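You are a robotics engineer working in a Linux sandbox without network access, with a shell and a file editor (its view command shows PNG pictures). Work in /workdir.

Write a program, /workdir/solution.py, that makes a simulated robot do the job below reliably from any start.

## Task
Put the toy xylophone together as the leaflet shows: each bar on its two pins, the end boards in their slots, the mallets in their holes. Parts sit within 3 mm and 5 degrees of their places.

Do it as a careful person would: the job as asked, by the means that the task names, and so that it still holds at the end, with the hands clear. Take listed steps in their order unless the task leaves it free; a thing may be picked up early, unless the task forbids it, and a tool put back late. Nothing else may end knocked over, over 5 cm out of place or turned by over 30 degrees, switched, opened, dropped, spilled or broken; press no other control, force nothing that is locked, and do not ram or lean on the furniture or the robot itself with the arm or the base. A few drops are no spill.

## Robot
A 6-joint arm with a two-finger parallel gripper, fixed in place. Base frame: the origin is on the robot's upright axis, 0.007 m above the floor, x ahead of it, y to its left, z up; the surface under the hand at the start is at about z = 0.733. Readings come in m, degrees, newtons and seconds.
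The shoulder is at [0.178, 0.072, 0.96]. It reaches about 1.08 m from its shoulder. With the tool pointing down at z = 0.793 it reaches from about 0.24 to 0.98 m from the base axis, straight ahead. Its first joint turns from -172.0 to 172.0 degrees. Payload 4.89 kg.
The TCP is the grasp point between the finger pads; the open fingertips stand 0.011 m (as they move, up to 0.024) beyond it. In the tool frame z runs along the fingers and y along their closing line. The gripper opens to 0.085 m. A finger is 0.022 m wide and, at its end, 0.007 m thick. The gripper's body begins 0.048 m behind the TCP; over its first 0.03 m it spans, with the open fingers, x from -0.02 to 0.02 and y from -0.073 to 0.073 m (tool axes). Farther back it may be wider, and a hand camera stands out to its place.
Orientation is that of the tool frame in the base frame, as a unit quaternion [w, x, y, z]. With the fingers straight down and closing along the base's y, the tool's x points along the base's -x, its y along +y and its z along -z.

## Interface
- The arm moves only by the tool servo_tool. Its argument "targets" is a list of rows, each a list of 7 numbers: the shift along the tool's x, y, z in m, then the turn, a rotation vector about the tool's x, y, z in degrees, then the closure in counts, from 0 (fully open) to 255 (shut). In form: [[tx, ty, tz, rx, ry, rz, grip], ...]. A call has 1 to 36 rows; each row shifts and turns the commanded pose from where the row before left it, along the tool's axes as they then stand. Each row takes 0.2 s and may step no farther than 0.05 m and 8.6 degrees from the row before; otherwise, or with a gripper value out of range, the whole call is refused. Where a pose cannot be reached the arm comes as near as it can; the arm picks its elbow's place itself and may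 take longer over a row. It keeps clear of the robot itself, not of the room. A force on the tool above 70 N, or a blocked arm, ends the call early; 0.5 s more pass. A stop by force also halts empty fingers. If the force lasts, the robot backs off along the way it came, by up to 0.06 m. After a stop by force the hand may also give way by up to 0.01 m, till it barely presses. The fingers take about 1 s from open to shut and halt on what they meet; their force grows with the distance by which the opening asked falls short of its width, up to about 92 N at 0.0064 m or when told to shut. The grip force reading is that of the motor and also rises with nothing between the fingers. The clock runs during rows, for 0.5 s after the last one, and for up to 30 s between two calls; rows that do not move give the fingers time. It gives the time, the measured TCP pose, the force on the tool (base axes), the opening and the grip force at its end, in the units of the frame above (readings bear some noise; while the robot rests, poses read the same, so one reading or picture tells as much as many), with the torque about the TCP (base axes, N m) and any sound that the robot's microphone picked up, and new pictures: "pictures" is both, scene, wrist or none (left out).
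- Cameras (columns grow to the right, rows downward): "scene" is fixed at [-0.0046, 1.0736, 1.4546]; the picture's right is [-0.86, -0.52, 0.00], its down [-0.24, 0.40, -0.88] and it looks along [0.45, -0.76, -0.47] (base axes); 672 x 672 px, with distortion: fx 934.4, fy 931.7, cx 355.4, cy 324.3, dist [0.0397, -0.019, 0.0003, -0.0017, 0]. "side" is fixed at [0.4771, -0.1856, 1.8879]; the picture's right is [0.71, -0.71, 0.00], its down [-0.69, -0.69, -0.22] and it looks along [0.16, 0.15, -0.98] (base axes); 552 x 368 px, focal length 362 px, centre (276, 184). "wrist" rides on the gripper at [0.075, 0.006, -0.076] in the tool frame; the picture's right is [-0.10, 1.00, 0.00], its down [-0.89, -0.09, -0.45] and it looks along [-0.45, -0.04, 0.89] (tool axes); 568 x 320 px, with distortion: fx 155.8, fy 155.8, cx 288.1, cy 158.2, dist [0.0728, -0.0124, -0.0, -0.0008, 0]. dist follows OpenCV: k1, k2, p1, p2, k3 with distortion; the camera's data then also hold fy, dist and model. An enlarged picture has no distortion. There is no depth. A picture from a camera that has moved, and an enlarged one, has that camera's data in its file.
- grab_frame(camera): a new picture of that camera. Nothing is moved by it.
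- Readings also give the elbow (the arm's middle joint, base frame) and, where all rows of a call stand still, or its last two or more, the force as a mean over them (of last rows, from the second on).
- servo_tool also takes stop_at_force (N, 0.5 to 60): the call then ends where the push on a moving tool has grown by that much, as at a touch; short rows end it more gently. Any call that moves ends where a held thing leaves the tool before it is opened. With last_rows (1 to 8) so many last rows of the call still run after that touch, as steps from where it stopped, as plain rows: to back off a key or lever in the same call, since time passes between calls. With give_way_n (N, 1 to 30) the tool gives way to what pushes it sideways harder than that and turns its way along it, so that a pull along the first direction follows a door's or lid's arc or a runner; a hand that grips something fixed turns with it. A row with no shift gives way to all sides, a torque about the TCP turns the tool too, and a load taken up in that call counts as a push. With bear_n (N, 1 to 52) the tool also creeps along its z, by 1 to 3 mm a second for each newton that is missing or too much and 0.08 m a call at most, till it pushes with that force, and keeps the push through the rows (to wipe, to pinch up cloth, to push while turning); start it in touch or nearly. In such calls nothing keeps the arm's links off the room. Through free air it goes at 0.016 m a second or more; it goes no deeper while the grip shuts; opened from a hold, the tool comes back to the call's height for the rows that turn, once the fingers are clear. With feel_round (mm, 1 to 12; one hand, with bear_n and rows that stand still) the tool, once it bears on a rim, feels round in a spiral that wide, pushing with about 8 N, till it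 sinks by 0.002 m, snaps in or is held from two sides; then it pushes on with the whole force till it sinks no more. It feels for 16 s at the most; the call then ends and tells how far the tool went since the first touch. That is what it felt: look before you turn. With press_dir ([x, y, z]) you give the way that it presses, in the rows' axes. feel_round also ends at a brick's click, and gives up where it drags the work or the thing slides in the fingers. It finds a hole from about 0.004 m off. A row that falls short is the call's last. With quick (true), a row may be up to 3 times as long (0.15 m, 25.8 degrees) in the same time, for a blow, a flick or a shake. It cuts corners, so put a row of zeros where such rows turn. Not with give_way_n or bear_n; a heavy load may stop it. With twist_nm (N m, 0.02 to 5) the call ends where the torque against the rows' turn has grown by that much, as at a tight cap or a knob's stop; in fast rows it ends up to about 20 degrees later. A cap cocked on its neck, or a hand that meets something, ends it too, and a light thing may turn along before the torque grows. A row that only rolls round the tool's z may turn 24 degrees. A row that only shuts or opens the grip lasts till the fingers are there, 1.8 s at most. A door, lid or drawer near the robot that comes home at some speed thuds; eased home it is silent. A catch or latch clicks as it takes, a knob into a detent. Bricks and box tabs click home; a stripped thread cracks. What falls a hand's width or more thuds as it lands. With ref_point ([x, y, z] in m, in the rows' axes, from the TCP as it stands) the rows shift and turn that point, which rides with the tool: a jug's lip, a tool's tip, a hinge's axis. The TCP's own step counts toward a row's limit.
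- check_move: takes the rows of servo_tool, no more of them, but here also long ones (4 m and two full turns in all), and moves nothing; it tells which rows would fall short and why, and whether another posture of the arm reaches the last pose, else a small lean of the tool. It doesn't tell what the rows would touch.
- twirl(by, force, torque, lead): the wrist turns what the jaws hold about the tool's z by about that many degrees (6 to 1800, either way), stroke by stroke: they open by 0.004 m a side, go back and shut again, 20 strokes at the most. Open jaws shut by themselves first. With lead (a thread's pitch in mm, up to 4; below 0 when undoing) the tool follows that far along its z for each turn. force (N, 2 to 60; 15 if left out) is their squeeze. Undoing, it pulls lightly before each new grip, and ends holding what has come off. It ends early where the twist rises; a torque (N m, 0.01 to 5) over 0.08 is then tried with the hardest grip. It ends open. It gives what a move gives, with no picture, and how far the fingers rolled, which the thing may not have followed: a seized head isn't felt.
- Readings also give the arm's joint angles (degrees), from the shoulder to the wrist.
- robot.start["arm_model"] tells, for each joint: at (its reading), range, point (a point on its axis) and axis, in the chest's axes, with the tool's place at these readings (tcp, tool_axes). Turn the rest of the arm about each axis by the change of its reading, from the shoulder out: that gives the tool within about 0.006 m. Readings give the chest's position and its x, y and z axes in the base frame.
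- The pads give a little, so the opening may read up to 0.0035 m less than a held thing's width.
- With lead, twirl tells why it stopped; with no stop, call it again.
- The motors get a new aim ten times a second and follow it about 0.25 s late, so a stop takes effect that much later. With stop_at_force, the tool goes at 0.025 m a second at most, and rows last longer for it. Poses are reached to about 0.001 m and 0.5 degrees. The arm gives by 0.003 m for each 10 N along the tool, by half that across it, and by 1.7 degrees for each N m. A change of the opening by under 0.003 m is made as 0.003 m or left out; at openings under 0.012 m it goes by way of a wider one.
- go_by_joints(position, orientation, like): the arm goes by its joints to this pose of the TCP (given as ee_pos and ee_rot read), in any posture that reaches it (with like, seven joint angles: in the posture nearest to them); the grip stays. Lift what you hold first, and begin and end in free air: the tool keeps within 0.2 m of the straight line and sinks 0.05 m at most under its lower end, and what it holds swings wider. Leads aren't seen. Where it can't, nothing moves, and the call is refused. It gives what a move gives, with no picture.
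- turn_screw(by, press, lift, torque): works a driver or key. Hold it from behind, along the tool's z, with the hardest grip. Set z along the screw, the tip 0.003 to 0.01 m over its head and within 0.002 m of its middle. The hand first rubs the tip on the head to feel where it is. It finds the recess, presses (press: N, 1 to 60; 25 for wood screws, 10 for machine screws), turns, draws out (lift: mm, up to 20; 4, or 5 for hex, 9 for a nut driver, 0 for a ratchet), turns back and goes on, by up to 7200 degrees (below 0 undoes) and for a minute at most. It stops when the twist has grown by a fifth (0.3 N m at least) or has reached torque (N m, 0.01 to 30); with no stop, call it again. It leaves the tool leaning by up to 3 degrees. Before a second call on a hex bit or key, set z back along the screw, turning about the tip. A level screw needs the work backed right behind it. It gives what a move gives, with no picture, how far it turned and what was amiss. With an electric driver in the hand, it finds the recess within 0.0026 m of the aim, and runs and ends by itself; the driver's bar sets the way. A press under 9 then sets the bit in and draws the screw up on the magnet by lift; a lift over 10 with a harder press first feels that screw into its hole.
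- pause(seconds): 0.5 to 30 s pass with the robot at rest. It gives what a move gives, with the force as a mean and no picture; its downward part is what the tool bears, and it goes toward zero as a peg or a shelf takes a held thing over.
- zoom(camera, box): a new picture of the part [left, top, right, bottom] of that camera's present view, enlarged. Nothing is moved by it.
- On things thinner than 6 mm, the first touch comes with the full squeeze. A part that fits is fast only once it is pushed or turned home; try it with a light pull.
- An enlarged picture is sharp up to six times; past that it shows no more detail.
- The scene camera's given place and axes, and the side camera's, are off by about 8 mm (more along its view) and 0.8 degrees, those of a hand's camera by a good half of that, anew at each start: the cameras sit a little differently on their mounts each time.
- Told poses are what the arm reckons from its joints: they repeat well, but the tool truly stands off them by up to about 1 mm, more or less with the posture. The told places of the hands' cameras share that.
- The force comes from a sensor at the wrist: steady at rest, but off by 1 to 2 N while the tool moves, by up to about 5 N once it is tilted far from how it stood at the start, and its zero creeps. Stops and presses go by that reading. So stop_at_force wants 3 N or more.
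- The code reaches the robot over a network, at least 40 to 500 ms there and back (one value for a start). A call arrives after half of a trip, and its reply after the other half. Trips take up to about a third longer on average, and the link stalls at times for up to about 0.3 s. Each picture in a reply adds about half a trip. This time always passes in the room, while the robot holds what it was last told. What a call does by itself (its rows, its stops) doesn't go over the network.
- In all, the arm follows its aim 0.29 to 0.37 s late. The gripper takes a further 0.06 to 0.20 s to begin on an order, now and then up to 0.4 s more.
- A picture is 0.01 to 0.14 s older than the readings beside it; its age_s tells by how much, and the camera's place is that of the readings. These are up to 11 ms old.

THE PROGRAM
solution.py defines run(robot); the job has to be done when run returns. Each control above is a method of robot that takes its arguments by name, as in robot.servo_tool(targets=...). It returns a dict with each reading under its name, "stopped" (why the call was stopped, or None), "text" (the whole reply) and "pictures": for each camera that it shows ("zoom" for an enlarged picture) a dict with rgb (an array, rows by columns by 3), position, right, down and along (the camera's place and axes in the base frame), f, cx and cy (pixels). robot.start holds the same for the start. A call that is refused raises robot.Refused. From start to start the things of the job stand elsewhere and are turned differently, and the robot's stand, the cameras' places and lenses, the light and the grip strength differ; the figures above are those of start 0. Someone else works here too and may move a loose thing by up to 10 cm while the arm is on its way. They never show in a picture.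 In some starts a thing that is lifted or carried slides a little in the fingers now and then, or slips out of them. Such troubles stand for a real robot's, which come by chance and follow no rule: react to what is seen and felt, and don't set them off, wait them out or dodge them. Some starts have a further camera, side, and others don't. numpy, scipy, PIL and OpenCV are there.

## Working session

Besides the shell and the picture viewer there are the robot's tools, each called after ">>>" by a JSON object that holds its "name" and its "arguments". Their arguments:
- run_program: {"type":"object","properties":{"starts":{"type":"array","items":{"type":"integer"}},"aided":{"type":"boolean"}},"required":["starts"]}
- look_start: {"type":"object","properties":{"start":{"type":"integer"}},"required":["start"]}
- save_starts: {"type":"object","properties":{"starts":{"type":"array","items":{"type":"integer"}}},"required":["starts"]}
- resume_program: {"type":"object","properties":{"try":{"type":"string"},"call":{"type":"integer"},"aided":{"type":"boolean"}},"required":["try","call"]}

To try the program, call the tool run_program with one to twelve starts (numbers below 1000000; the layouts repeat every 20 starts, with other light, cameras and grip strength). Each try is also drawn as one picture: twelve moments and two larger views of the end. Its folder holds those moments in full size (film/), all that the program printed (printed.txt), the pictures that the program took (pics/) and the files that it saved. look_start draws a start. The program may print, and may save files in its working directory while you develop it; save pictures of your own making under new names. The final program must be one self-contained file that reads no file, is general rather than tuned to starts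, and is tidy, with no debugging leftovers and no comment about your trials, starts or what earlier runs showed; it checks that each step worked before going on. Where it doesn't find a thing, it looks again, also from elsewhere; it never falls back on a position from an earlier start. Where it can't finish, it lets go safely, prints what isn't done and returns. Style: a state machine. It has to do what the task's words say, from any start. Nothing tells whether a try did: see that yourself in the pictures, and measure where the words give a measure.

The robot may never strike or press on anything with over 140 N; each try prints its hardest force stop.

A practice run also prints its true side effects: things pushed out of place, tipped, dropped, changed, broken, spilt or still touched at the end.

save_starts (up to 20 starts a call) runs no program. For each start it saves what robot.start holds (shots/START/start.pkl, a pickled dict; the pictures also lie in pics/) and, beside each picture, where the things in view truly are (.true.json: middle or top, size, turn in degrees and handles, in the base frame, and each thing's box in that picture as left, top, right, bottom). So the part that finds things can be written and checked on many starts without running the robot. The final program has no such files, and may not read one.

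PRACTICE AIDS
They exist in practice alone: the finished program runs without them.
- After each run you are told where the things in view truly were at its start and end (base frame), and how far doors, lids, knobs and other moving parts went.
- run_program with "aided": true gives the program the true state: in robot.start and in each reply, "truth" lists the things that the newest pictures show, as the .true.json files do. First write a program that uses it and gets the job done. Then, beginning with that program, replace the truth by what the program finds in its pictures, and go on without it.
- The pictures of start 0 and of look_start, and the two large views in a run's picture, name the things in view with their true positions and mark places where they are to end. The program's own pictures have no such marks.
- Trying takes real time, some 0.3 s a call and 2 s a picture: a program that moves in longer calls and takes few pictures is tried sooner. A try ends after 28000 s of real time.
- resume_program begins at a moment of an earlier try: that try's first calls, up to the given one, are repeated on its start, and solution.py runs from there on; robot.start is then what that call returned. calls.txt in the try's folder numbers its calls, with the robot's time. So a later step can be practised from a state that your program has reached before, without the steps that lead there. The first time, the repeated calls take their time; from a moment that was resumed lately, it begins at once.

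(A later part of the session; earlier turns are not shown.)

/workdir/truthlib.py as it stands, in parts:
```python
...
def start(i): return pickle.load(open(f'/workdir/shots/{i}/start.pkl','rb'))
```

View /workdir/v/s.png

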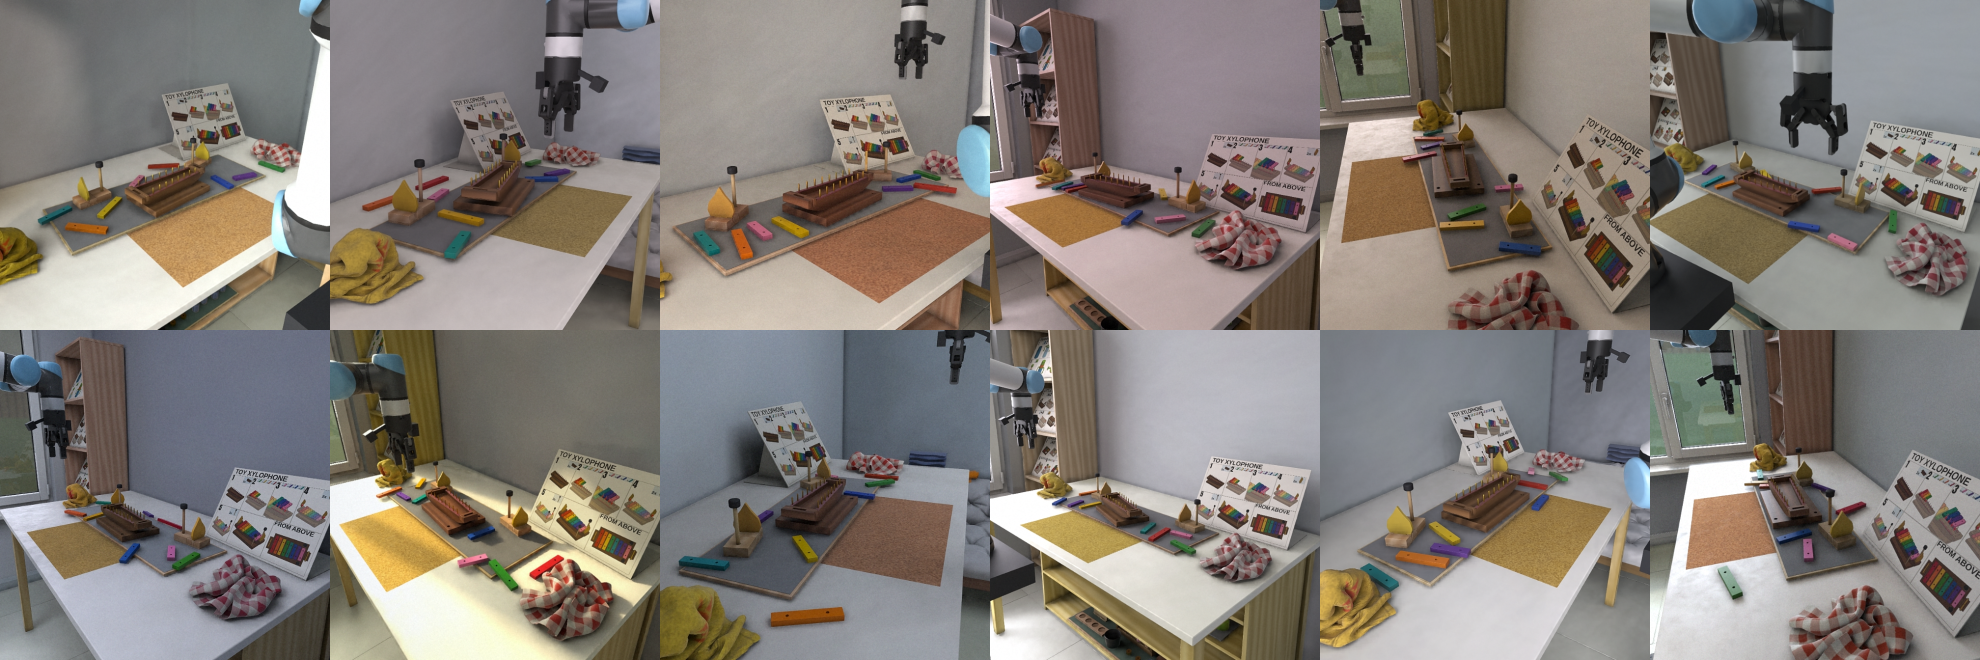

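```bash
cd /workdir; cat > base.py <<'E'
import numpy as np, pickle, cv2, time
from scipy.spatial.transform import Rotation as Rot
def rot_of(q): return Rot.from_quat([q[1],q[2],q[3],q[0]]).as_matrix()
def down(yaw):
    return Rot.from_euler('z',yaw,degrees=True).as_matrix()@np.diag([-1.,1,-1])
class A:
    def __init__(s,robot):
        s.r=robot; s.last=robot.start; s.grip=0; s.log=[]
    @property
    def p(s): return np.array(s.last['ee_pos'])
    @property
    def R(s): return rot_of(s.last['ee_rot'])
    def rows(s,p,R,step=0.045,ang=8):
        p0,R0=s.p,s.R
        rv=Rot.from_matrix(R0.T@R).as_rotvec()
        n=max(1,int(np.ceil(max(np.linalg.norm(p-p0)/step,np.degrees(np.linalg.norm(rv))/ang))))
        out=[];Rc=R0
        for i in range(n):
            out.append([*map(float,Rc.T@(p-p0)/n),*map(float,np.degrees(rv)/n),s.grip]); Rc=Rc@Rot.from_rotvec(rv/n).as_matrix()
        return out
    def go(s,p,R,step=0.045,**k):
        p=np.array(p,float)
        s.last=s.r.servo_tool(targets=s.rows(p,R,step),**k)
        print('go',np.round(p,4),'err',np.round((s.p-p)*1e3,2),np.round(np.degrees(Rot.from_matrix(R.T@s.R).as_rotvec()),2),s.last['stopped'],s.last['time_s'],s.last['force'])
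        return s.last
    def pic(s,cam='wrist',box=None,tag=''):
        r=s.r.grab_frame(camera=cam) if box is None else s.r.zoom(camera=cam,box=[int(b) for b in box])
        p=list(r['pictures'].values())[0]
        s.log.append(dict(tag=tag,cam=cam,box=box,pic=p,ee_pos=s.last['ee_pos'],ee_rot=s.last['ee_rot'],reply={k:v for k,v in r.items() if k!='pictures'}))
        return p
    def save(s): pickle.dump(s.log,open('log.pkl','wb'))
E
cat base.py > solution.py; cat >> solution.py <<'E'
def run(robot):
    a=A(robot)
    T=robot.start['truth']
    print(T)
    b=[t for t in T if 'body' in t['name']][0]
    c=np.array(b['centre'])
    a.pic('scene',[410,250,672,470],'leaf')
    print(a.log[-1]['reply'],{k:(v.shape if k=='rgb' else v) for k,v in a.log[-1]['pic'].items()})
    a.pic('scene',[410,250,545,370],'leaf')
    a.pic('scene',[520,260,660,380],'leaf')
    a.pic('scene',[410,320,545,440],'leaf')
    a.pic('scene',[520,350,650,465],'leaf')
    a.pic('scene',[180,300,340,440],'body')
    a.go(c+[0,0,0.25],down(0)); a.pic(tag='w'); print(a.last['text'])
    a.go(c+[0.03,0,0.12],down(0)); a.pic(tag='w')
    print(a.log[-1]['reply'])
    for box in ([0,0,568,320],[124,0,444,320],[142,0,426,160],[240,40,334,134],[260,60,300,100]):
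        p=a.pic('wrist',box)
        print(box,{k:(v.shape if k=='rgb' else v) for k,v in p.items()},a.log[-1]['reply'].get('time_s'))
    a.save()
E
```

```text
(no output)
```

>>> {"name": "run_program", "arguments": {"starts": [1], "aided": true}}

```text
start 1: the program ran to its end; ended at 8 s after 15 calls; force stops 0; side effects: none; picture: runs/002_start1/film.png
truly, at the start (base frame, m): xylophone body middle [0.632, 0.098, 0.797], turned -88.0 degrees; red xylophone bar middle [0.599, 0.324, 0.758], turned -105.0 degrees; orange xylophone bar middle [0.624, -0.168, 0.758], turned -106.0 degrees; yellow xylophone bar middle [0.792, 0.202, 0.758], turned -178.0 degrees; green xylophone bar middle [0.623, -0.354, 0.748], turned 102.0 degrees; teal xylophone bar middle [0.62, 0.492, 0.758], turned 100.0 degrees; blue xylophone bar middle [0.485, -0.088, 0.748], turned 179.0 degrees; purple xylophone bar middle [0.759, 0.509, 0.758], turned 69.0 degrees; pink xylophone bar middle [0.762, -0.277, 0.758], turned 93.0 degrees; gold end board middle [0.753, 0.344, 0.808], turned -80.0 degrees; toy mallet middle [0.741, 0.415, 0.826], turned -18.0 degrees; gold end board middle [0.776, -0.202, 0.808], turned -95.0 degrees; toy mallet middle [0.781, -0.129, 0.826], turned -25.0 degrees
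truly, at the end (base frame, m): xylophone body middle [0.632, 0.098, 0.797], turned -88.0 degrees; red xylophone bar middle [0.599, 0.324, 0.758], turned -105.0 degrees; orange xylophone bar middle [0.624, -0.168, 0.758], turned -106.0 degrees; yellow xylophone bar middle [0.792, 0.202, 0.758], turned -178.0 degrees; green xylophone bar middle [0.623, -0.354, 0.748], turned 102.0 degrees; teal xylophone bar middle [0.62, 0.492, 0.758], turned 100.0 degrees; blue xylophone bar middle [0.485, -0.088, 0.748], turned 179.0 degrees; purple xylophone bar middle [0.759, 0.509, 0.758], turned 69.0 degrees; pink xylophone bar middle [0.762, -0.277, 0.758], turned 93.0 degrees; gold end board middle [0.753, 0.344, 0.808], turned -80.0 degrees; toy mallet middle [0.741, 0.415, 0.826], turned -18.0 degrees; gold end board middle [0.776, -0.202, 0.808], turned -95.0 degrees; toy mallet middle [0.781, -0.129, 0.826], turned -25.0 degrees; grey felt board middle [0.672, 0.108, 0.747], turned -87.0 degrees; holding block middle [0.748, 0.374, 0.765], turned 100.0 degrees; holding block middle [0.778, -0.171, 0.765], turned 86.0 degrees
[0.025, 0.097, 0.012], 'yaw': 93.0, 'tilt': 0, 'foot_top_z': [0.752, 0.765]}, {'name': 'gold end board', 'centre': [0.753, 0.344, 0.808], 'size': [0.008, 0.074, 0.102], 'yaw': -80.0, 'tilt': 0, 'foot_top_z': [0.757, 0.859]}, {'name': 'toy mallet', 'centre': [0.741, 0.415, 0.826], 'size': [0.027, 0.027, 0.137], 'yaw': -18.0, 'tilt': 0, 'foot_top_z': [0.757, 0.894]}, {'name': 'gold end board', 'centre': [0.776, -0.202, 0.808], 'size': [0.008, 0.074, 0.102], 'yaw': -95.0, 'tilt': 0, 'foot_top_z': [0.757, 0.859]}, {'name': 'toy mallet', 'centre': [0.781, -0.129, 0.826], 'size': [0.027, 0.027, 0.137], 'yaw': -25.0, 'tilt': 0, 'foot_top_z': [0.757, 0.894]},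 {'name': 'grey felt board', 'centre': [0.672, 0.108, 0.747], 'size': [0.834, 0.264, 0.011], 'yaw': -87.0, 'tilt': 0, 'foot_top_z': [0.741, 0.752]}, {'name': 'holding block', 'centre': [0.748, 0.374, 0.765], 'size': [0.125, 0.062, 0.026], 'yaw': 100.0, 'tilt': 0, 'foot_top_z': [0.752, 0.778]}, {'name': 'holding block', 'centre': [0.778, -0.171, 0.765], 'size': [0.125, 0.062, 0.026], 'yaw': 86.0, 'tilt': 0, 'foot_top_z': [0.752, 0.778]}]}
[0, 0, 568, 320] {'position': array([0.5842, 0.0951, 0.9969]), 'right': array([ 0.0832,  0.9964, -0.0151]), 'down': array([ 0.932 , -0.0725,  0.3553]), 'along': array([ 0.3529, -0.0436, -0.9347]), 'f': 165.6, 'cx': 284.4, 'cy': 158.7, 'age_s': 0.103, 'rgb': (319, 568, 3)} None
[124, 0, 444, 320] {'position': array([0.5842, 0.0951, 0.9969]), 'right': array([ 0.0832,  0.9964, -0.0151]), 'down': array([ 0.932 , -0.0725,  0.3553]), 'along': array([ 0.3529, -0.0436, -0.9347]), 'f': 165.6, 'cx': 283.7, 'cy': 158.7, 'age_s': 0.13, 'rgb': (319, 568, 3)} None
[142, 0, 426, 160] {'position': array([0.5842, 0.0951, 0.9969]), 'right': array([ 0.0832,  0.9964, -0.0151]), 'down': array([ 0.932 , -0.0725,  0.3552]), 'along': array([ 0.3528, -0.0437, -0.9347]), 'f': 329.2, 'cx': 283.3, 'cy': 316.3, 'age_s': 0.123, 'rgb': (319, 568, 3)} None
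[240, 40, 334, 134] {'position': array([0.5842, 0.0951, 0.9969]), 'right': array([ 0.0832,  0.9964, -0.0152]), 'down': array([ 0.932 , -0.0725,  0.3552]), 'along': array([ 0.3528, -0.0437, -0.9347]), 'f': 555.9, 'cx': 271.3, 'cy': 406.1, 'age_s': 0.127, 'rgb': (319, 568, 3)} None
[260, 60, 300, 100] {'position': array([0.5842, 0.0951, 0.9969]), 'right': array([ 0.0832,  0.9964, -0.0152]), 'down': array([ 0.932 , -0.0725,  0.3552]), 'along': array([ 0.3528, -0.0437, -0.9347]), 'f': 1310.7, 'cx': 311.0, 'cy': 802.8, 'age_s': 0.13, 'rgb': (319, 568, 3)} None
```

```bash
cd /workdir; ls runs/002_start1 runs/002_start1/*/; cat runs/002_start1/calls.txt | cut -c1-200; cut -c1-500 runs/002_start1/printed.txt | head -20; cat > mont.py <<'E'
import cv2,numpy as np
def mont(ims,cols,path,scale=1):
    h=max(i.shape[0] for i in ims); w=max(i.shape[1] for i in ims)
    rows=(len(ims)+cols-1)//cols
    M=np.zeros((rows*h,cols*w,3),np.uint8)
    for k,i in enumerate(ims):
        if i.ndim==2: i=np.dstack([i]*3)
        M[k//cols*h:k//cols*h+i.shape[0],k%cols*w:k%cols*w+i.shape[1]]=i
    if scale!=1: M=cv2.resize(M,None,fx=scale,fy=scale,interpolation=cv2.INTER_AREA if scale<1 else cv2.INTER_CUBIC)
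    cv2.imwrite(path,M[...,::-1])
E
python3 -c "
import pickle;from mont import *
L=pickle.load(open('runs/002_start1/log.pkl','rb'))
mont([l['pic']['rgb'] for l in L[:6]],3,'v/a.png')
mont([l['pic']['rgb'] for l in L[6:]],3,'v/b.png')
"
```

```text
runs/002_start1:
calls.txt
film
film.png
log.pkl
pics
printed.txt
solution.py

runs/002_start1/film/:
00_0s.png
01_0s.png
02_0s.png
03_7s.png
04_7s.png
05_7s.png
06_7s.png
07_7s.png
08_7s.png
09_8s.png
10_8s.png
11_8s.png

runs/002_start1/pics/:
000_scene.json
000_scene.png
000_side.json
000_side.png
000_wrist.json
000_wrist.png
001_zoom.json
001_zoom.png
002_zoom.json
002_zoom.png
003_zoom.json
003_zoom.png
004_zoom.json
004_zoom.png
005_zoom.json
005_zoom.png
006_zoom.json
006_zoom.png
008_wrist.json
008_wrist.png
011_wrist.json
011_wrist.png
012_zoom.json
012_zoom.png
013_zoom.json
013_zoom.png
014_zoom.json
014_zoom.png
015_zoom.json
015_zoom.png
016_zoom.json
016_zoom.png
1 0.1 s zoom
2 0.3 s zoom
3 0.4 s zoom
4 0.6 s zoom
5 0.8 s zoom
6 0.9 s zoom
7 4.3 s servo_tool
8 4.5 s grab_frame
9 6.7 s servo_tool
10 6.8 s grab_frame
11 6.9 s zoom
12 7.1 s zoom
13 7.3 s zoom
14 7.4 s zoom
15 7.6 s zoom
[{'name': 'xylophone body', 'centre': [0.632, 0.098, 0.797], 'size': [0.328, 0.166, 0.089], 'yaw': -88.0, 'tilt': 0, 'foot_top_z': [0.752, 0.841]}, {'name': 'red xylophone bar', 'centre': [0.599, 0.324, 0.758], 'size': [0.025, 0.14, 0.012], 'yaw': -105.0, 'tilt': 0, 'foot_top_z': [0.752, 0.765]}, {'name': 'orange xylophone bar', 'centre': [0.624, -0.168, 0.758], 'size': [0.025, 0.134, 0.012], 'yaw': -106.0, 'tilt': 0, 'foot_top_z': [0.752, 0.765]}, {'name': 'yellow xylophone bar', 'centre': [0.7
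{'stopped': None, 'text': '2.60 times; it has an f, cx and cy of its own', '2.60 times; it has an f, cx and cy of its own': '', 'truth': [{'name': 'xylophone body', 'centre': [0.632, 0.098, 0.797], 'size': [0.328, 0.166, 0.089], 'yaw': -88.0, 'tilt': 0, 'foot_top_z': [0.752, 0.841]}, {'name': 'red xylophone bar', 'centre': [0.599, 0.324, 0.758], 'size': [0.025, 0.14, 0.012], 'yaw': -105.0, 'tilt': 0, 'foot_top_z': [0.752, 0.765]}, {'name': 'orange xylophone bar', 'centre': [0.624, -0.168, 0.758]
go [0.632 0.098 1.047] err [-0.7  1.3 -0.3] [ 0.11 -0.11  0.  ] None 4.3 [0.3, 0.4, 0.6]
time_s: 4.3
ee_pos: [0.6313, 0.0993, 1.0467]
ee_rot: [0.001, 0.0, 1.0, -0.001]
force: [0.3, 0.4, 0.6]
ft_torque: [-0.07, 0.06, 0.0]
grip_width: 0.085
grasp_force: 0.1
joint angles: [-3.5, 11.1, 0.0, 91.9, 103.1, 90.1, -3.5]
elbow: [0.142, 0.002, 1.377]
joints allow a turn about the tool's z of: [170.0, -170.0]
chest position: [-0.0001, -0.0003, 0.9602]
chest axes: [[1.0, 0.0, 0.0], [0.0, 1.0, 0.0], [0.0, 0.0, 1.0]]
go [0.662 0.098 0.917] err [-0.5 -1.1  1.2] [ 0.   -0.11  0.  ] None 6.7 [0.6, -0.1, 1.5]
{'stopped': None, 'text': 'taken', 'taken': '', 'truth': [{'name': 'xylophone body', 'centre': [0.632, 0.098, 0.797], 'size': [0.328, 0.166, 0.089], 'yaw': -88.0, 'tilt': 0, 'foot_top_z': [0.752, 0.841]}, {'name': 'red xylophone bar', 'centre': [0.599, 0.324, 0.758], 'size': [0.025, 0.14, 0.012], 'yaw': -105.0, 'tilt': 0, 'foot_top_z': [0.752, 0.765]}, {'name': 'orange xylophone bar', 'centre': [0.624, -0.168, 0.758], 'size': [0.025, 0.134, 0.012], 'yaw': -106.0, 'tilt': 0, 'foot_top_z': [0.752,
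[0, 0, 568, 320] {'position': array([0.5842, 0.0951, 0.9969]), 'right': array([ 0.0832,  0.9964, -0.0151]), 'down': array([ 0.932 , -0.0725,  0.3553]), 'along': array([ 0.3529, -0.0436, -0.9347]), 'f': 165.6, 'cx': 284.4, 'cy': 158.7, 'age_s': 0.103, 'rgb': (319, 568, 3)} None
[124, 0, 444, 320] {'position': array([0.5842, 0.0951, 0.9969]), 'right': array([ 0.0832,  0.9964, -0.0151]), 'down': array([ 0.932 , -0.0725,  0.3553]), 'along': array([ 0.3529, -0.0436, -0.9347]), 'f': 165.6, 'cx': 283.7, 'cy': 158.7, 'age_s': 0.13, 'rgb': (319, 568, 3)} None
[142, 0, 426, 160] {'position': array([0.5842, 0.0951, 0.9969]), 'right': array([ 0.0832,  0.9964, -0.0151]), 'down': array([ 0.932 , -0.0725,  0.3552]), 'along': array([ 0.3528, -0.0437, -0.9347]), 'f': 329.2, 'cx': 283.3, 'cy': 316.3, 'age_s': 0.123, 'rgb': (319, 568, 3)} None
```

View /workdir/v/a.png

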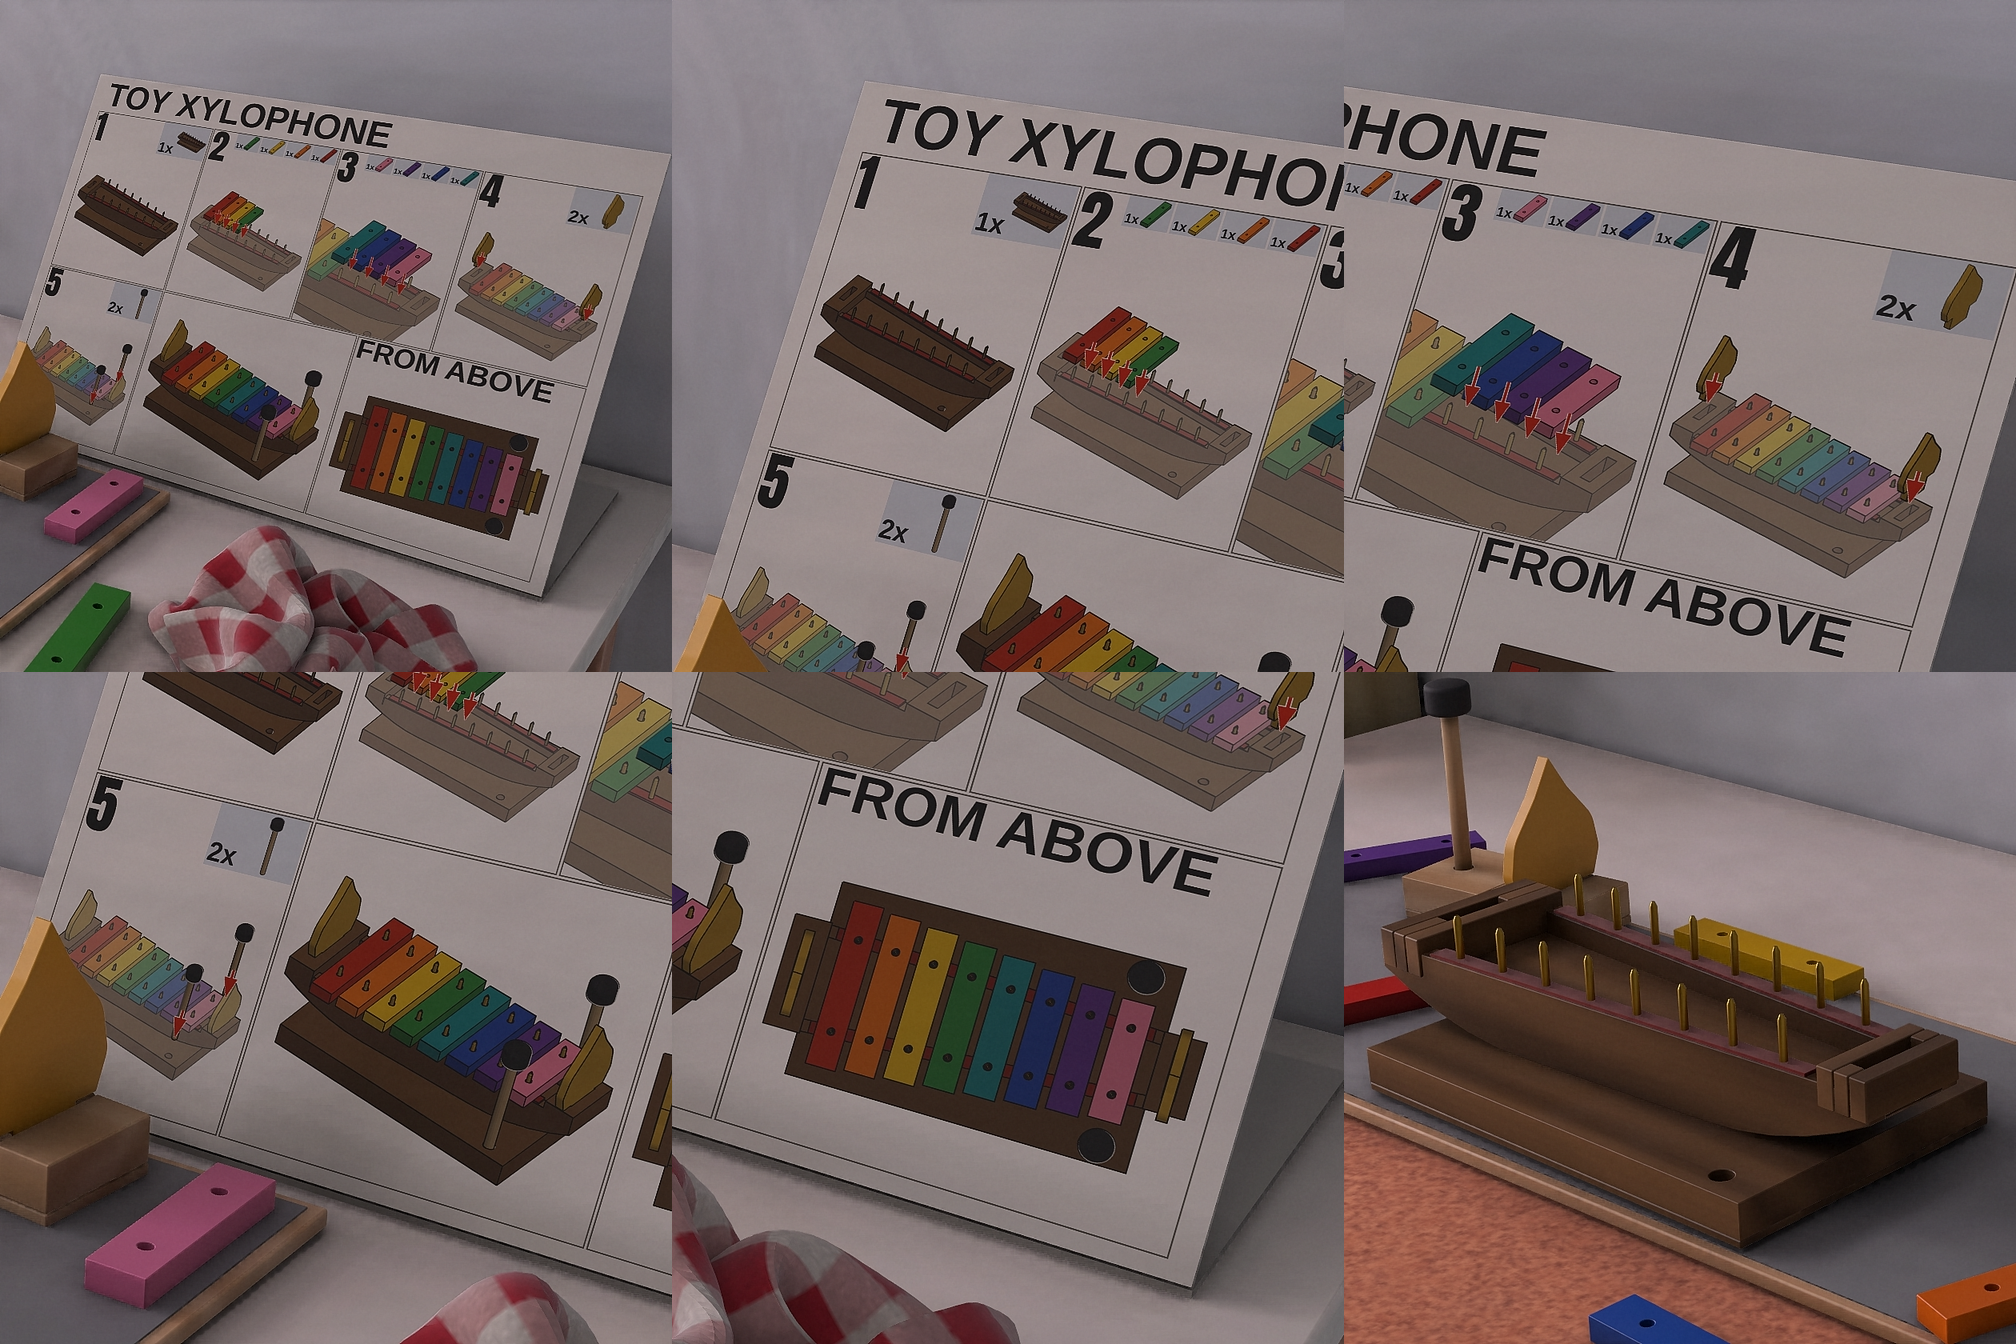

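View /workdir/v/b.png

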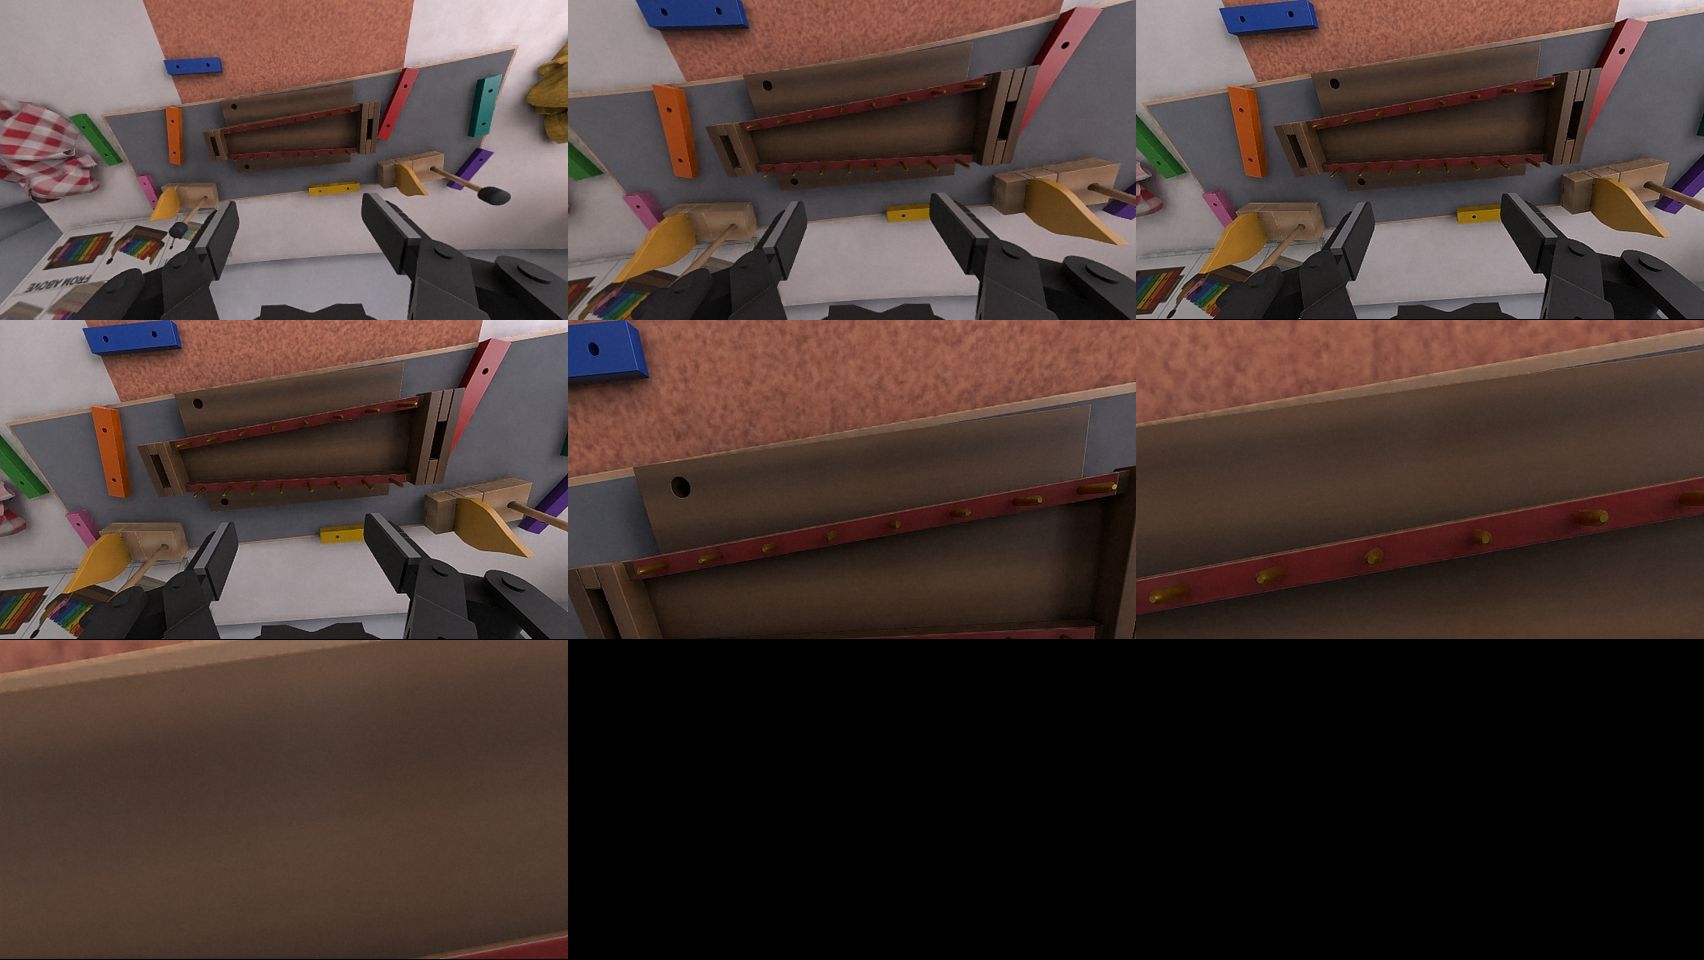

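```bash
cd /workdir; cat >> base.py <<'E'
def cam_R(p): return np.column_stack([p['right'],p['down'],p['along']])
class B(A):
    def __init__(s,robot):
        super().__init__(robot)
        w=robot.start['pictures']['wrist']; s.w=w
        s.ct=s.R.T@(w['position']-s.p); s.cR=s.R.T@cam_R(w)
    def zoom(s,pts,tag='',cam='wrist',m=4):
        w=s.r.start['pictures'][cam]
        if cam=='wrist': C=s.p+s.R@s.ct; R=s.R@s.cR
        else: C=w['position'];R=cam_R(w)
        q=(np.array(pts)-C)@R
        K=np.array([[w['f'],0,w['cx']],[0,w.get('fy',w['f']),w['cy']],[0,0,1]])
        uv=cv2.projectPoints(q,np.zeros(3),np.zeros(3),K,np.array(w.get('dist',np.zeros(5)),float))[0][:,0]
        H,W=w['rgb'].shape[:2]
        lo=np.clip(uv.min(0)-m,0,[W-20,H-20]);hi=np.clip(uv.max(0)+m,lo+20,[W,H])
        return s.pic(cam,[*lo,*hi],tag)
    def view(s,target,R,dist,ray=(-0.1,0,1)):
        ray=np.array(ray)/np.linalg.norm(ray)
        s.go(np.array(target)-R@(s.ct+ray*dist),R)
def boxpts(c,size,yaw):
    R=Rot.from_euler('z',yaw,degrees=True).as_matrix()
    return np.array([np.array(c)+R@(np.array(size)*[i,j,k]/2) for i in(-1,1) for j in(-1,1) for k in(-1,1)])
def tilt(yaw,rx=0,ry=0): return down(yaw)@Rot.from_rotvec([rx,ry,0],degrees=True).as_matrix()
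E
cat base.py > solution.py; cat >> solution.py <<'E'
def run(robot):
    a=B(robot)
    T=robot.start['truth']
    b=[t for t in T if 'body' in t['name']][0]
    c=np.array(b['centre']); y=b['yaw']+90
    ax=Rot.from_euler('z',b['yaw'],degrees=True).apply([1,0,0])
    for i in range(3): a.go(c+[0,0,0.25],down(0))
    for i in range(2):
        a.last=robot.servo_tool(targets=[[0,0,0,0,0,0,0]]*2); print(a.p)
    for d in (0.0003,0.0003,0.0003,-0.0003,-0.0003,-0.001,0.001):
        a.last=robot.servo_tool(targets=[[d,d,d,0,0,0,0]]); print(d,a.p)
    for x in (0.95,1.0,1.05,1.1):
        d=a.R.T@(np.array([x,0.1,0.76])-a.p)
        print(x,{k:v for k,v in robot.check_move(targets=[[*d,0,0,0,0]]).items() if k!='truth'})
    for yaw,rx,ry in ((0,0,0),(0,0,-30),(0,0,30),(0,30,0),(0,-30,0),(80,0,-20),(150,0,-10),(-80,0,-20)):
        a.view(c,tilt(y+yaw,rx,ry),0.30)
        a.zoom(boxpts(c,b['size'],b['yaw']),'body')
        for k in (-1,0,1):
            a.zoom(boxpts(c+ax*k*0.11+[0,0,0.01],[0.11,0.15,0.06],b['yaw']),'part')
    a.go(c+[0,0,0.25],down(0))
    e=[t for t in T if 'end board' in t['name'] and t['centre'][1]>0][0]
    m=[t for t in T if 'mallet' in t['name'] and t['centre'][1]>0][0]
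    mid=(np.array(e['centre'])+m['centre'])/2
    for yaw,rx,ry in ((0,0,-35),(-80,0,-45),(-45,0,-35),(0,0,0)):
        a.view(mid,tilt(yaw,rx,ry),0.27)
        a.zoom(boxpts(e['centre'],e['size'],e['yaw']),'board')
        a.zoom(boxpts(m['centre'],m['size'],m['yaw']),'mallet')
    R=down(e['yaw']-90); top=np.array([*e['centre'][:2],e['foot_top_z'][1]])
    a.grip=120
    a.go(top+[0,0,0.06],R); a.go(top+[0,0,0.02],R); a.go(top+[0,0,-0.03],R,stop_at_force=10)
    a.pic(tag='pre')
    a.grip=255; a.last=robot.servo_tool(targets=[[0,0,0,0,0,0,255]]); print(a.last['text'])
    a.go(a.p+[0,0,0.12],R,step=0.01); print(a.last['text'])
    a.pic(tag='held')
    ec=np.array(e['centre'])+[0,0,0.12]
    a.zoom(boxpts(ec,e['size'],e['yaw']),'heldboard')
    a.zoom(boxpts(ec,e['size'],e['yaw']),'heldboard','scene')
    a.zoom(boxpts(a.p+[0,0,0.05],[0.2,0.2,0.2],0),'hand','scene')
    a.go(a.p,down(35)); a.zoom(boxpts(a.p+[0,0,0.08],[0.2,0.2,0.2],0),'hand','scene')
    a.go(a.p,down(-55)); a.zoom(boxpts(a.p+[0,0,0.08],[0.2,0.2,0.2],0),'hand','scene')
    a.save()
E
```

```text
(no output)
```

>>> {"name": "run_program", "arguments": {"starts": [0], "aided": true}}

```text
start 0: the program ran to its end; ended at 63 s after 83 calls; force stops 0; side effects: xy end1 is still touched; picture: runs/003_start0/film.png
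truly, at the start (base frame, m): xylophone body middle [0.596, 0.096, 0.789], turned -78.0 degrees; red xylophone bar middle [0.521, -0.204, 0.75], turned -42.0 degrees; orange xylophone bar middle [0.55, 0.431, 0.75], turned 6.0 degrees; yellow xylophone bar middle [0.675, -0.285, 0.75], turned 137.0 degrees; green xylophone bar middle [0.718, 0.22, 0.75], turned -27.0 degrees; teal xylophone bar middle [0.546, 0.323, 0.75], turned 90.0 degrees; blue xylophone bar middle [0.574, -0.098, 0.75], turned 72.0 degrees; purple xylophone bar middle [0.839, 0.254, 0.739], turned 103.0 degrees; pink xylophone bar middle [0.453, -0.351, 0.739], turned 67.0 degrees; gold end board middle [0.671, 0.42, 0.8], turned 81.0 degrees; toy mallet middle [0.659, 0.347, 0.818], turned 148.0 degrees; gold end board middle [0.71, -0.167, 0.8], turned -81.0 degrees; toy mallet middle [0.699, -0.095, 0.818], turned -156.0 degrees
truly, at the end (base frame, m): xylophone body middle [0.596, 0.096, 0.789], turned -78.0 degrees; red xylophone bar middle [0.521, -0.204, 0.75], turned -42.0 degrees; orange xylophone bar middle [0.55, 0.431, 0.75], turned 6.0 degrees; yellow xylophone bar middle [0.675, -0.285, 0.75], turned 137.0 degrees; green xylophone bar middle [0.718, 0.22, 0.75], turned -27.0 degrees; teal xylophone bar middle [0.546, 0.323, 0.75], turned 90.0 degrees; blue xylophone bar middle [0.574, -0.098, 0.75], turned 72.0 degrees; purple xylophone bar middle [0.839, 0.254, 0.739], turned 103.0 degrees; pink xylophone bar middle [0.453, -0.351, 0.739], turned 67.0 degrees; gold end board middle [0.671, 0.42, 0.92], turned 35.0 degrees; toy mallet middle [0.659, 0.345, 0.818], turned 148.0 degrees; gold end board middle [0.71, -0.167, 0.8], turned -81.0 degrees; toy mallet middle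 [0.699, -0.095, 0.818], turned -156.0 degrees; holding block middle [0.666, 0.388, 0.757], turned -99.0 degrees; yellow t-shirt middle [0.539, 0.67, 0.765], its own corners (two of the hem, then the upper outer ends) [[0.551, 0.591, 0.734], [0.536, 0.662, 0.734], [0.633, 0.728, 0.734], [0.468, 0.608, 0.734]], the middle of its top edge [0.554, 0.755, 0.738], 21% lying open; grey felt board middle [0.62, 0.107, 0.738], turned -85.0 degrees
1218 0.9582] err [ 1.12  0.05 -0.79] [0.32 0.12 0.07] None 18.9 [-1.7, -0.6, -3.2]
go [0.6189 0.2092 0.984 ] err [-0.27 -0.63  1.4 ] [-0.17  0.19  0.3 ] None 21.3 [-2.3, -1.4, -0.8]
go [ 0.665  -0.0078  0.9783] err [ 0.2  0.3 -0.4] [-0.29 -0.08 -0.27] None 24.2 [1.6, 2.7, 1.5]
go [0.6028 0.0635 1.0132] err [ 0.66  0.93 -0.39] [-0.05  0.03  0.03] None 27.5 [0.8, 2.2, 1.1]
go [0.5914 0.1035 1.0155] err [-0.11 -0.59 -0.07] [-0.31 -0.06  0.04] None 30.4 [-0.3, 0.2, -0.6]
go [0.5784 0.1242 1.0132] err [ 11.25 -17.63   2.01] [ 30.24   4.11 115.46] None 31.9 [-0.5, 0.2, -1.5]
go [0.596 0.096 1.039] err [ 0.6  0.4 -0.7] [-0.23  0.    0.  ] None 37.5 [-0.3, -0.2, -0.3]
go [0.5949 0.3778 0.9943] err [-0.81  0.2  -0.14] [0.25 0.45 0.04] None 39.6 [0.3, 0.5, 2.1]
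go [0.6418 0.4822 0.9794] err [-1.81  0.02  0.45] [-0.51  0.14  0.03] None 42.7 [-3.0, -3.0, -0.9]
go [0.6114 0.429  0.9943] err [ 0.69  0.57 -0.04] [-0.19  0.03 -0.2 ] None 44.6 [-1.3, -1.8, 1.4]
go [0.7139 0.3778 1.001 ] err [ 0.01 -1.2   0.48] [-0.11  0.    0.23] None 47.1 [0.0, -0.1, -0.1]
go [0.671 0.42  0.912] err [-0.2 -0.3 -0.3] [ 0.34 -0.03  0.06] None 48.6 [-0.8, 0.4, 0.5]
go [0.671 0.42  0.872] err [-0.5  0.5 -0.4] [-0.08  0.47 -0.05] None 49.5 [0.3, -0.2, -1.1]
go [0.671 0.42  0.822] err [ 0.7 -0.9  0. ] [-0.03 -0.34 -0.05] None 52.1 [-0.5, -0.2, -0.2]
time_s: 54.1
ee_pos: [0.6716, 0.4192, 0.8219]
ee_rot: [0.003, 0.078, 0.997, 0.0]
force: [-0.7, -0.1, 0.1]
mean force: [-0.65, -0.28, 0.06]
ft_torque: [0.03, -0.13, -0.02]
grip_width: 0.0084
grasp_force: 91.5
joint angles: [24.1, 43.7, 0.0, 77.6, 121.6, 90.2, 33.1]
elbow: [0.3251, 0.126, 1.2671]
joints allow a turn about the tool's z of: [140.0, -200.0]
chest position: [-0.0002, 0.0001, 0.96]
chest axes: [[1.0, 0.0, 0.0], [0.0, 1.0, 0.0], [0.0, 0.0, 1.0]]
go [0.6716 0.4192 0.9419] err [ 0.1 -0.1  0.4] [ 0.34 -0.03 -0.05] None 57.2 [-0.7, -0.7, -0.1]
time_s: 57.2
ee_pos: [0.6717, 0.4191, 0.9423]
ee_rot: [0.0, 0.078, 0.997, -0.003]
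force: [-0.7, -0.7, -0.1]
ft_torque: [0.1, -0.13, 0.01]
grip_width: 0.0084
grasp_force: 91.7
joint angles: [24.1, 37.0, 0.0, 70.1, 106.9, 90.3, 33.1]
elbow: [0.29, 0.1109, 1.3]
joints allow a turn about the tool's z of: [140.0, -200.0]
chest position: [-0.0002, 0.0001, 0.96]
chest axes: [[1.0, 0.0, 0.0], [0.0, 1.0, 0.0], [0.0, 0.0, 1.0]]
go [0.6717 0.4191 0.9423] err [-0.1  0.3  0. ] [-0.29 -0.21 -0.17] None 59.6 [-0.9, 0.3, -0.7]
go [0.6716 0.4194 0.9423] err [ 0.2 -0.1 -0.4] [ 0.05 -0.15  0.03] None 62.8 [-0.7, 1.1, -0.9]
```

```bash
cd /workdir; ls runs; cut -c1-700 runs/003_start0/printed.txt; python3 -c "
import pickle;from mont import *
L=pickle.load(open('runs/003_start0/log.pkl','rb'))
mont([l['pic']['rgb'] for l in L if l['tag']=='body']+[L[1]['pic']['rgb'],L[3]['pic']['rgb'],L[5]['pic']['rgb'],L[7]['pic']['rgb']],3,'v/a.png')
mont([l['pic']['rgb'] for l in L[32:] if l['cam']=='wrist'],3,'v/b.png')
mont([l['pic']['rgb'] for l in L[32:] if l['cam']=='scene'],2,'v/c.png')
"
```

```text
002_start1
003_start0
go [0.596 0.096 1.039] err [0.  0.6 0.4] [-0.11  0.11  0.11] None 2.8 [-0.5, -0.4, -0.2]
go [0.596 0.096 1.039] err [ 0.6 -0.6 -0.8] [-0.11  0.11  0.23] None 3.7 [-0.8, -0.3, 0.0]
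go [0.596 0.096 1.039] err [0.  0.4 0.4] [ 0.34 -0.23 -0.34] None 4.6 [-0.5, 0.4, -0.6]
[0.596  0.0964 1.0393]
[0.596  0.0964 1.0394]
0.0003 [0.596  0.0964 1.0393]
0.0003 [0.5953 0.0973 1.0383]
0.0003 [0.5953 0.0972 1.0384]
-0.0003 [0.5953 0.0972 1.0384]
-0.0003 [0.5961 0.0962 1.0391]
-0.001 [0.5964 0.0955 1.0405]
0.001 [0.5959 0.0962 1.0391]
0.95 {'stopped': None, 'text': 'every row is in reach', 'every row is in reach': '', 'pictures': {}}
1.0 {'stopped': None, 'text': 'would fall short: row 1 (row 1: joint 3 at its end (1 is at the shoulder); short by 0.022 m and 0.0 degrees; no clear posture reaches the last pose from here; it does with the tool turned by [21.0, -21.0, 0.0] degrees about the base axes)', 'would fall short': 'row 1 (row 1: joint 3 at its end (1 is at the shoulder); short by 0.022 m and 0.0 degrees; no clear posture reaches the last pose from here; it does with the tool turned by [21.0, -21.0, 0.0] degrees about the base axes)', 'pictures': {}}
1.05 {'stopped': None, 'text': 'would fall short: row 1 (row 1: joint 3 at its end (1 is at the shoulder); short by 0.083 m and 0.0 degrees; no clear posture reaches the last pose from here)', 'would fall short': 'row 1 (row 1: joint 3 at its end (1 is at the shoulder); short by 0.083 m and 0.0 degrees; no clear posture reaches the last pose from here)', 'pictures': {}}
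1.1 {'stopped': None, 'text': 'would fall short: row 1 (row 1: joint 3 at its end (1 is at the shoulder); short by 0.142 m and 0.0 degrees; no clear posture reaches the last pose from here)', 'would fall short': 'row 1 (row 1: joint 3 at its end (1 is at the shoulder); short by 0.142 m and 0.0 degrees; no clear posture reaches the last pose from here)', 'pictures': {}}
go [0.6421 0.1    1.0109] err [ 0.21  0.03 -0.07] [-0.15  0.33  0.18] None 14.3 [-0.2, 0.6, -0.5]
go [0.5276 0.0756 1.0041] err [-0.96 -0.02 -0.7 ] [-0.1  -0.45 -0.12] None 16.2 [1.1, 0.4, 3.5]
go [0.7446 0.1218 0.9582] err [ 1.12  0.05 -0.79] [0.32 0.12 0.07] None 18.9 [-1.7, -0.6, -3.2]
go [0.6189 0.2092 0.984 ] err [-0.27 -0.63  1.4 ] [-0.17  0.19  0.3 ] None 21.3 [-2.3, -1.4, -0.8]
go [ 0.665  -0.0078  0.9783] err [ 0.2  0.3 -0.4] [-0.29 -0.08 -0.27] None 24.2 [1.6, 2.7, 1.5]
go [0.6028 0.0635 1.0132] err [ 0.66  0.93 -0.39] [-0.05  0.03  0.03] None 27.5 [0.8, 2.2, 1.1]
go [0.5914 0.1035 1.0155] err [-0.11 -0.59 -0.07] [-0.31 -0.06  0.04] None 30.4 [-0.3, 0.2, -0.6]
go [0.5784 0.1242 1.0132] err [ 11.25 -17.63   2.01] [ 30.24   4.11 115.46] None 31.9 [-0.5, 0.2, -1.5]
go [0.596 0.096 1.039] err [ 0.6  0.4 -0.7] [-0.23  0.    0.  ] None 37.5 [-0.3, -0.2, -0.3]
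go [0.5949 0.3778 0.9943] err [-0.81  0.2  -0.14] [0.25 0.45 0.04] None 39.6 [0.3, 0.5, 2.1]
go [0.6418 0.4822 0.9794] err [-1.81  0.02  0.45] [-0.51  0.14  0.03] None 42.7 [-3.0, -3.0, -0.9]
go [0.6114 0.429  0.9943] err [ 0.69  0.57 -0.04] [-0.19  0.03 -0.2 ] None 44.6 [-1.3, -1.8, 1.4]
go [0.7139 0.3778 1.001 ] err [ 0.01 -1.2   0.48] [-0.11  0.    0.23] None 47.1 [0.0, -0.1, -0.1]
go [0.671 0.42  0.912] err [-0.2 -0.3 -0.3] [ 0.34 -0.03  0.06] None 48.6 [-0.8, 0.4, 0.5]
go [0.671 0.42  0.872] err [-0.5  0.5 -0.4] [-0.08  0.47 -0.05] None 49.5 [0.3, -0.2, -1.1]
go [0.671 0.42  0.822] err [ 0.7 -0.9  0. ] [-0.03 -0.34 -0.05] None 52.1 [-0.5, -0.2, -0.2]
time_s: 54.1
ee_pos: [0.6716, 0.4192, 0.8219]
ee_rot: [0.003, 0.078, 0.997, 0.0]
force: [-0.7, -0.1, 0.1]
mean force: [-0.65, -0.28, 0.06]
ft_torque: [0.03, -0.13, -0.02]
grip_width: 0.0084
grasp_force: 91.5
joint angles: [24.1, 43.7, 0.0, 77.6, 121.6, 90.2, 33.1]
elbow: [0.3251, 0.126, 1.2671]
joints allow a turn about the tool's z of: [140.0, -200.0]
chest position: [-0.0002, 0.0001, 0.96]
chest axes: [[1.0, 0.0, 0.0], [0.0, 1.0, 0.0], [0.0, 0.0, 1.0]]
go [0.6716 0.4192 0.9419] err [ 0.1 -0.1  0.4] [ 0.34 -0.03 -0.05] None 57.2 [-0.7, -0.7, -0.1]
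time_s: 57.2
ee_pos: [0.6717, 0.4191, 0.9423]
ee_rot: [0.0, 0.078, 0.997, -0.003]
force: [-0.7, -0.7, -0.1]
ft_torque: [0.1, -0.13, 0.01]
grip_width: 0.0084
grasp_force: 91.7
joint angles: [24.1, 37.0, 0.0, 70.1, 106.9, 90.3, 33.1]
elbow: [0.29, 0.1109, 1.3]
joints allow a turn about the tool's z of: [140.0, -200.0]
chest position: [-0.0002, 0.0001, 0.96]
chest axes: [[1.0, 0.0, 0.0], [0.0, 1.0, 0.0], [0.0, 0.0, 1.0]]
go [0.6717 0.4191 0.9423] err [-0.1  0.3  0. ] [-0.29 -0.21 -0.17] None 59.6 [-0.9, 0.3, -0.7]
go [0.6716 0.4194 0.9423] err [ 0.2 -0.1 -0.4] [ 0.05 -0.15  0.03] None 62.8 [-0.7, 1.1, -0.9]
```

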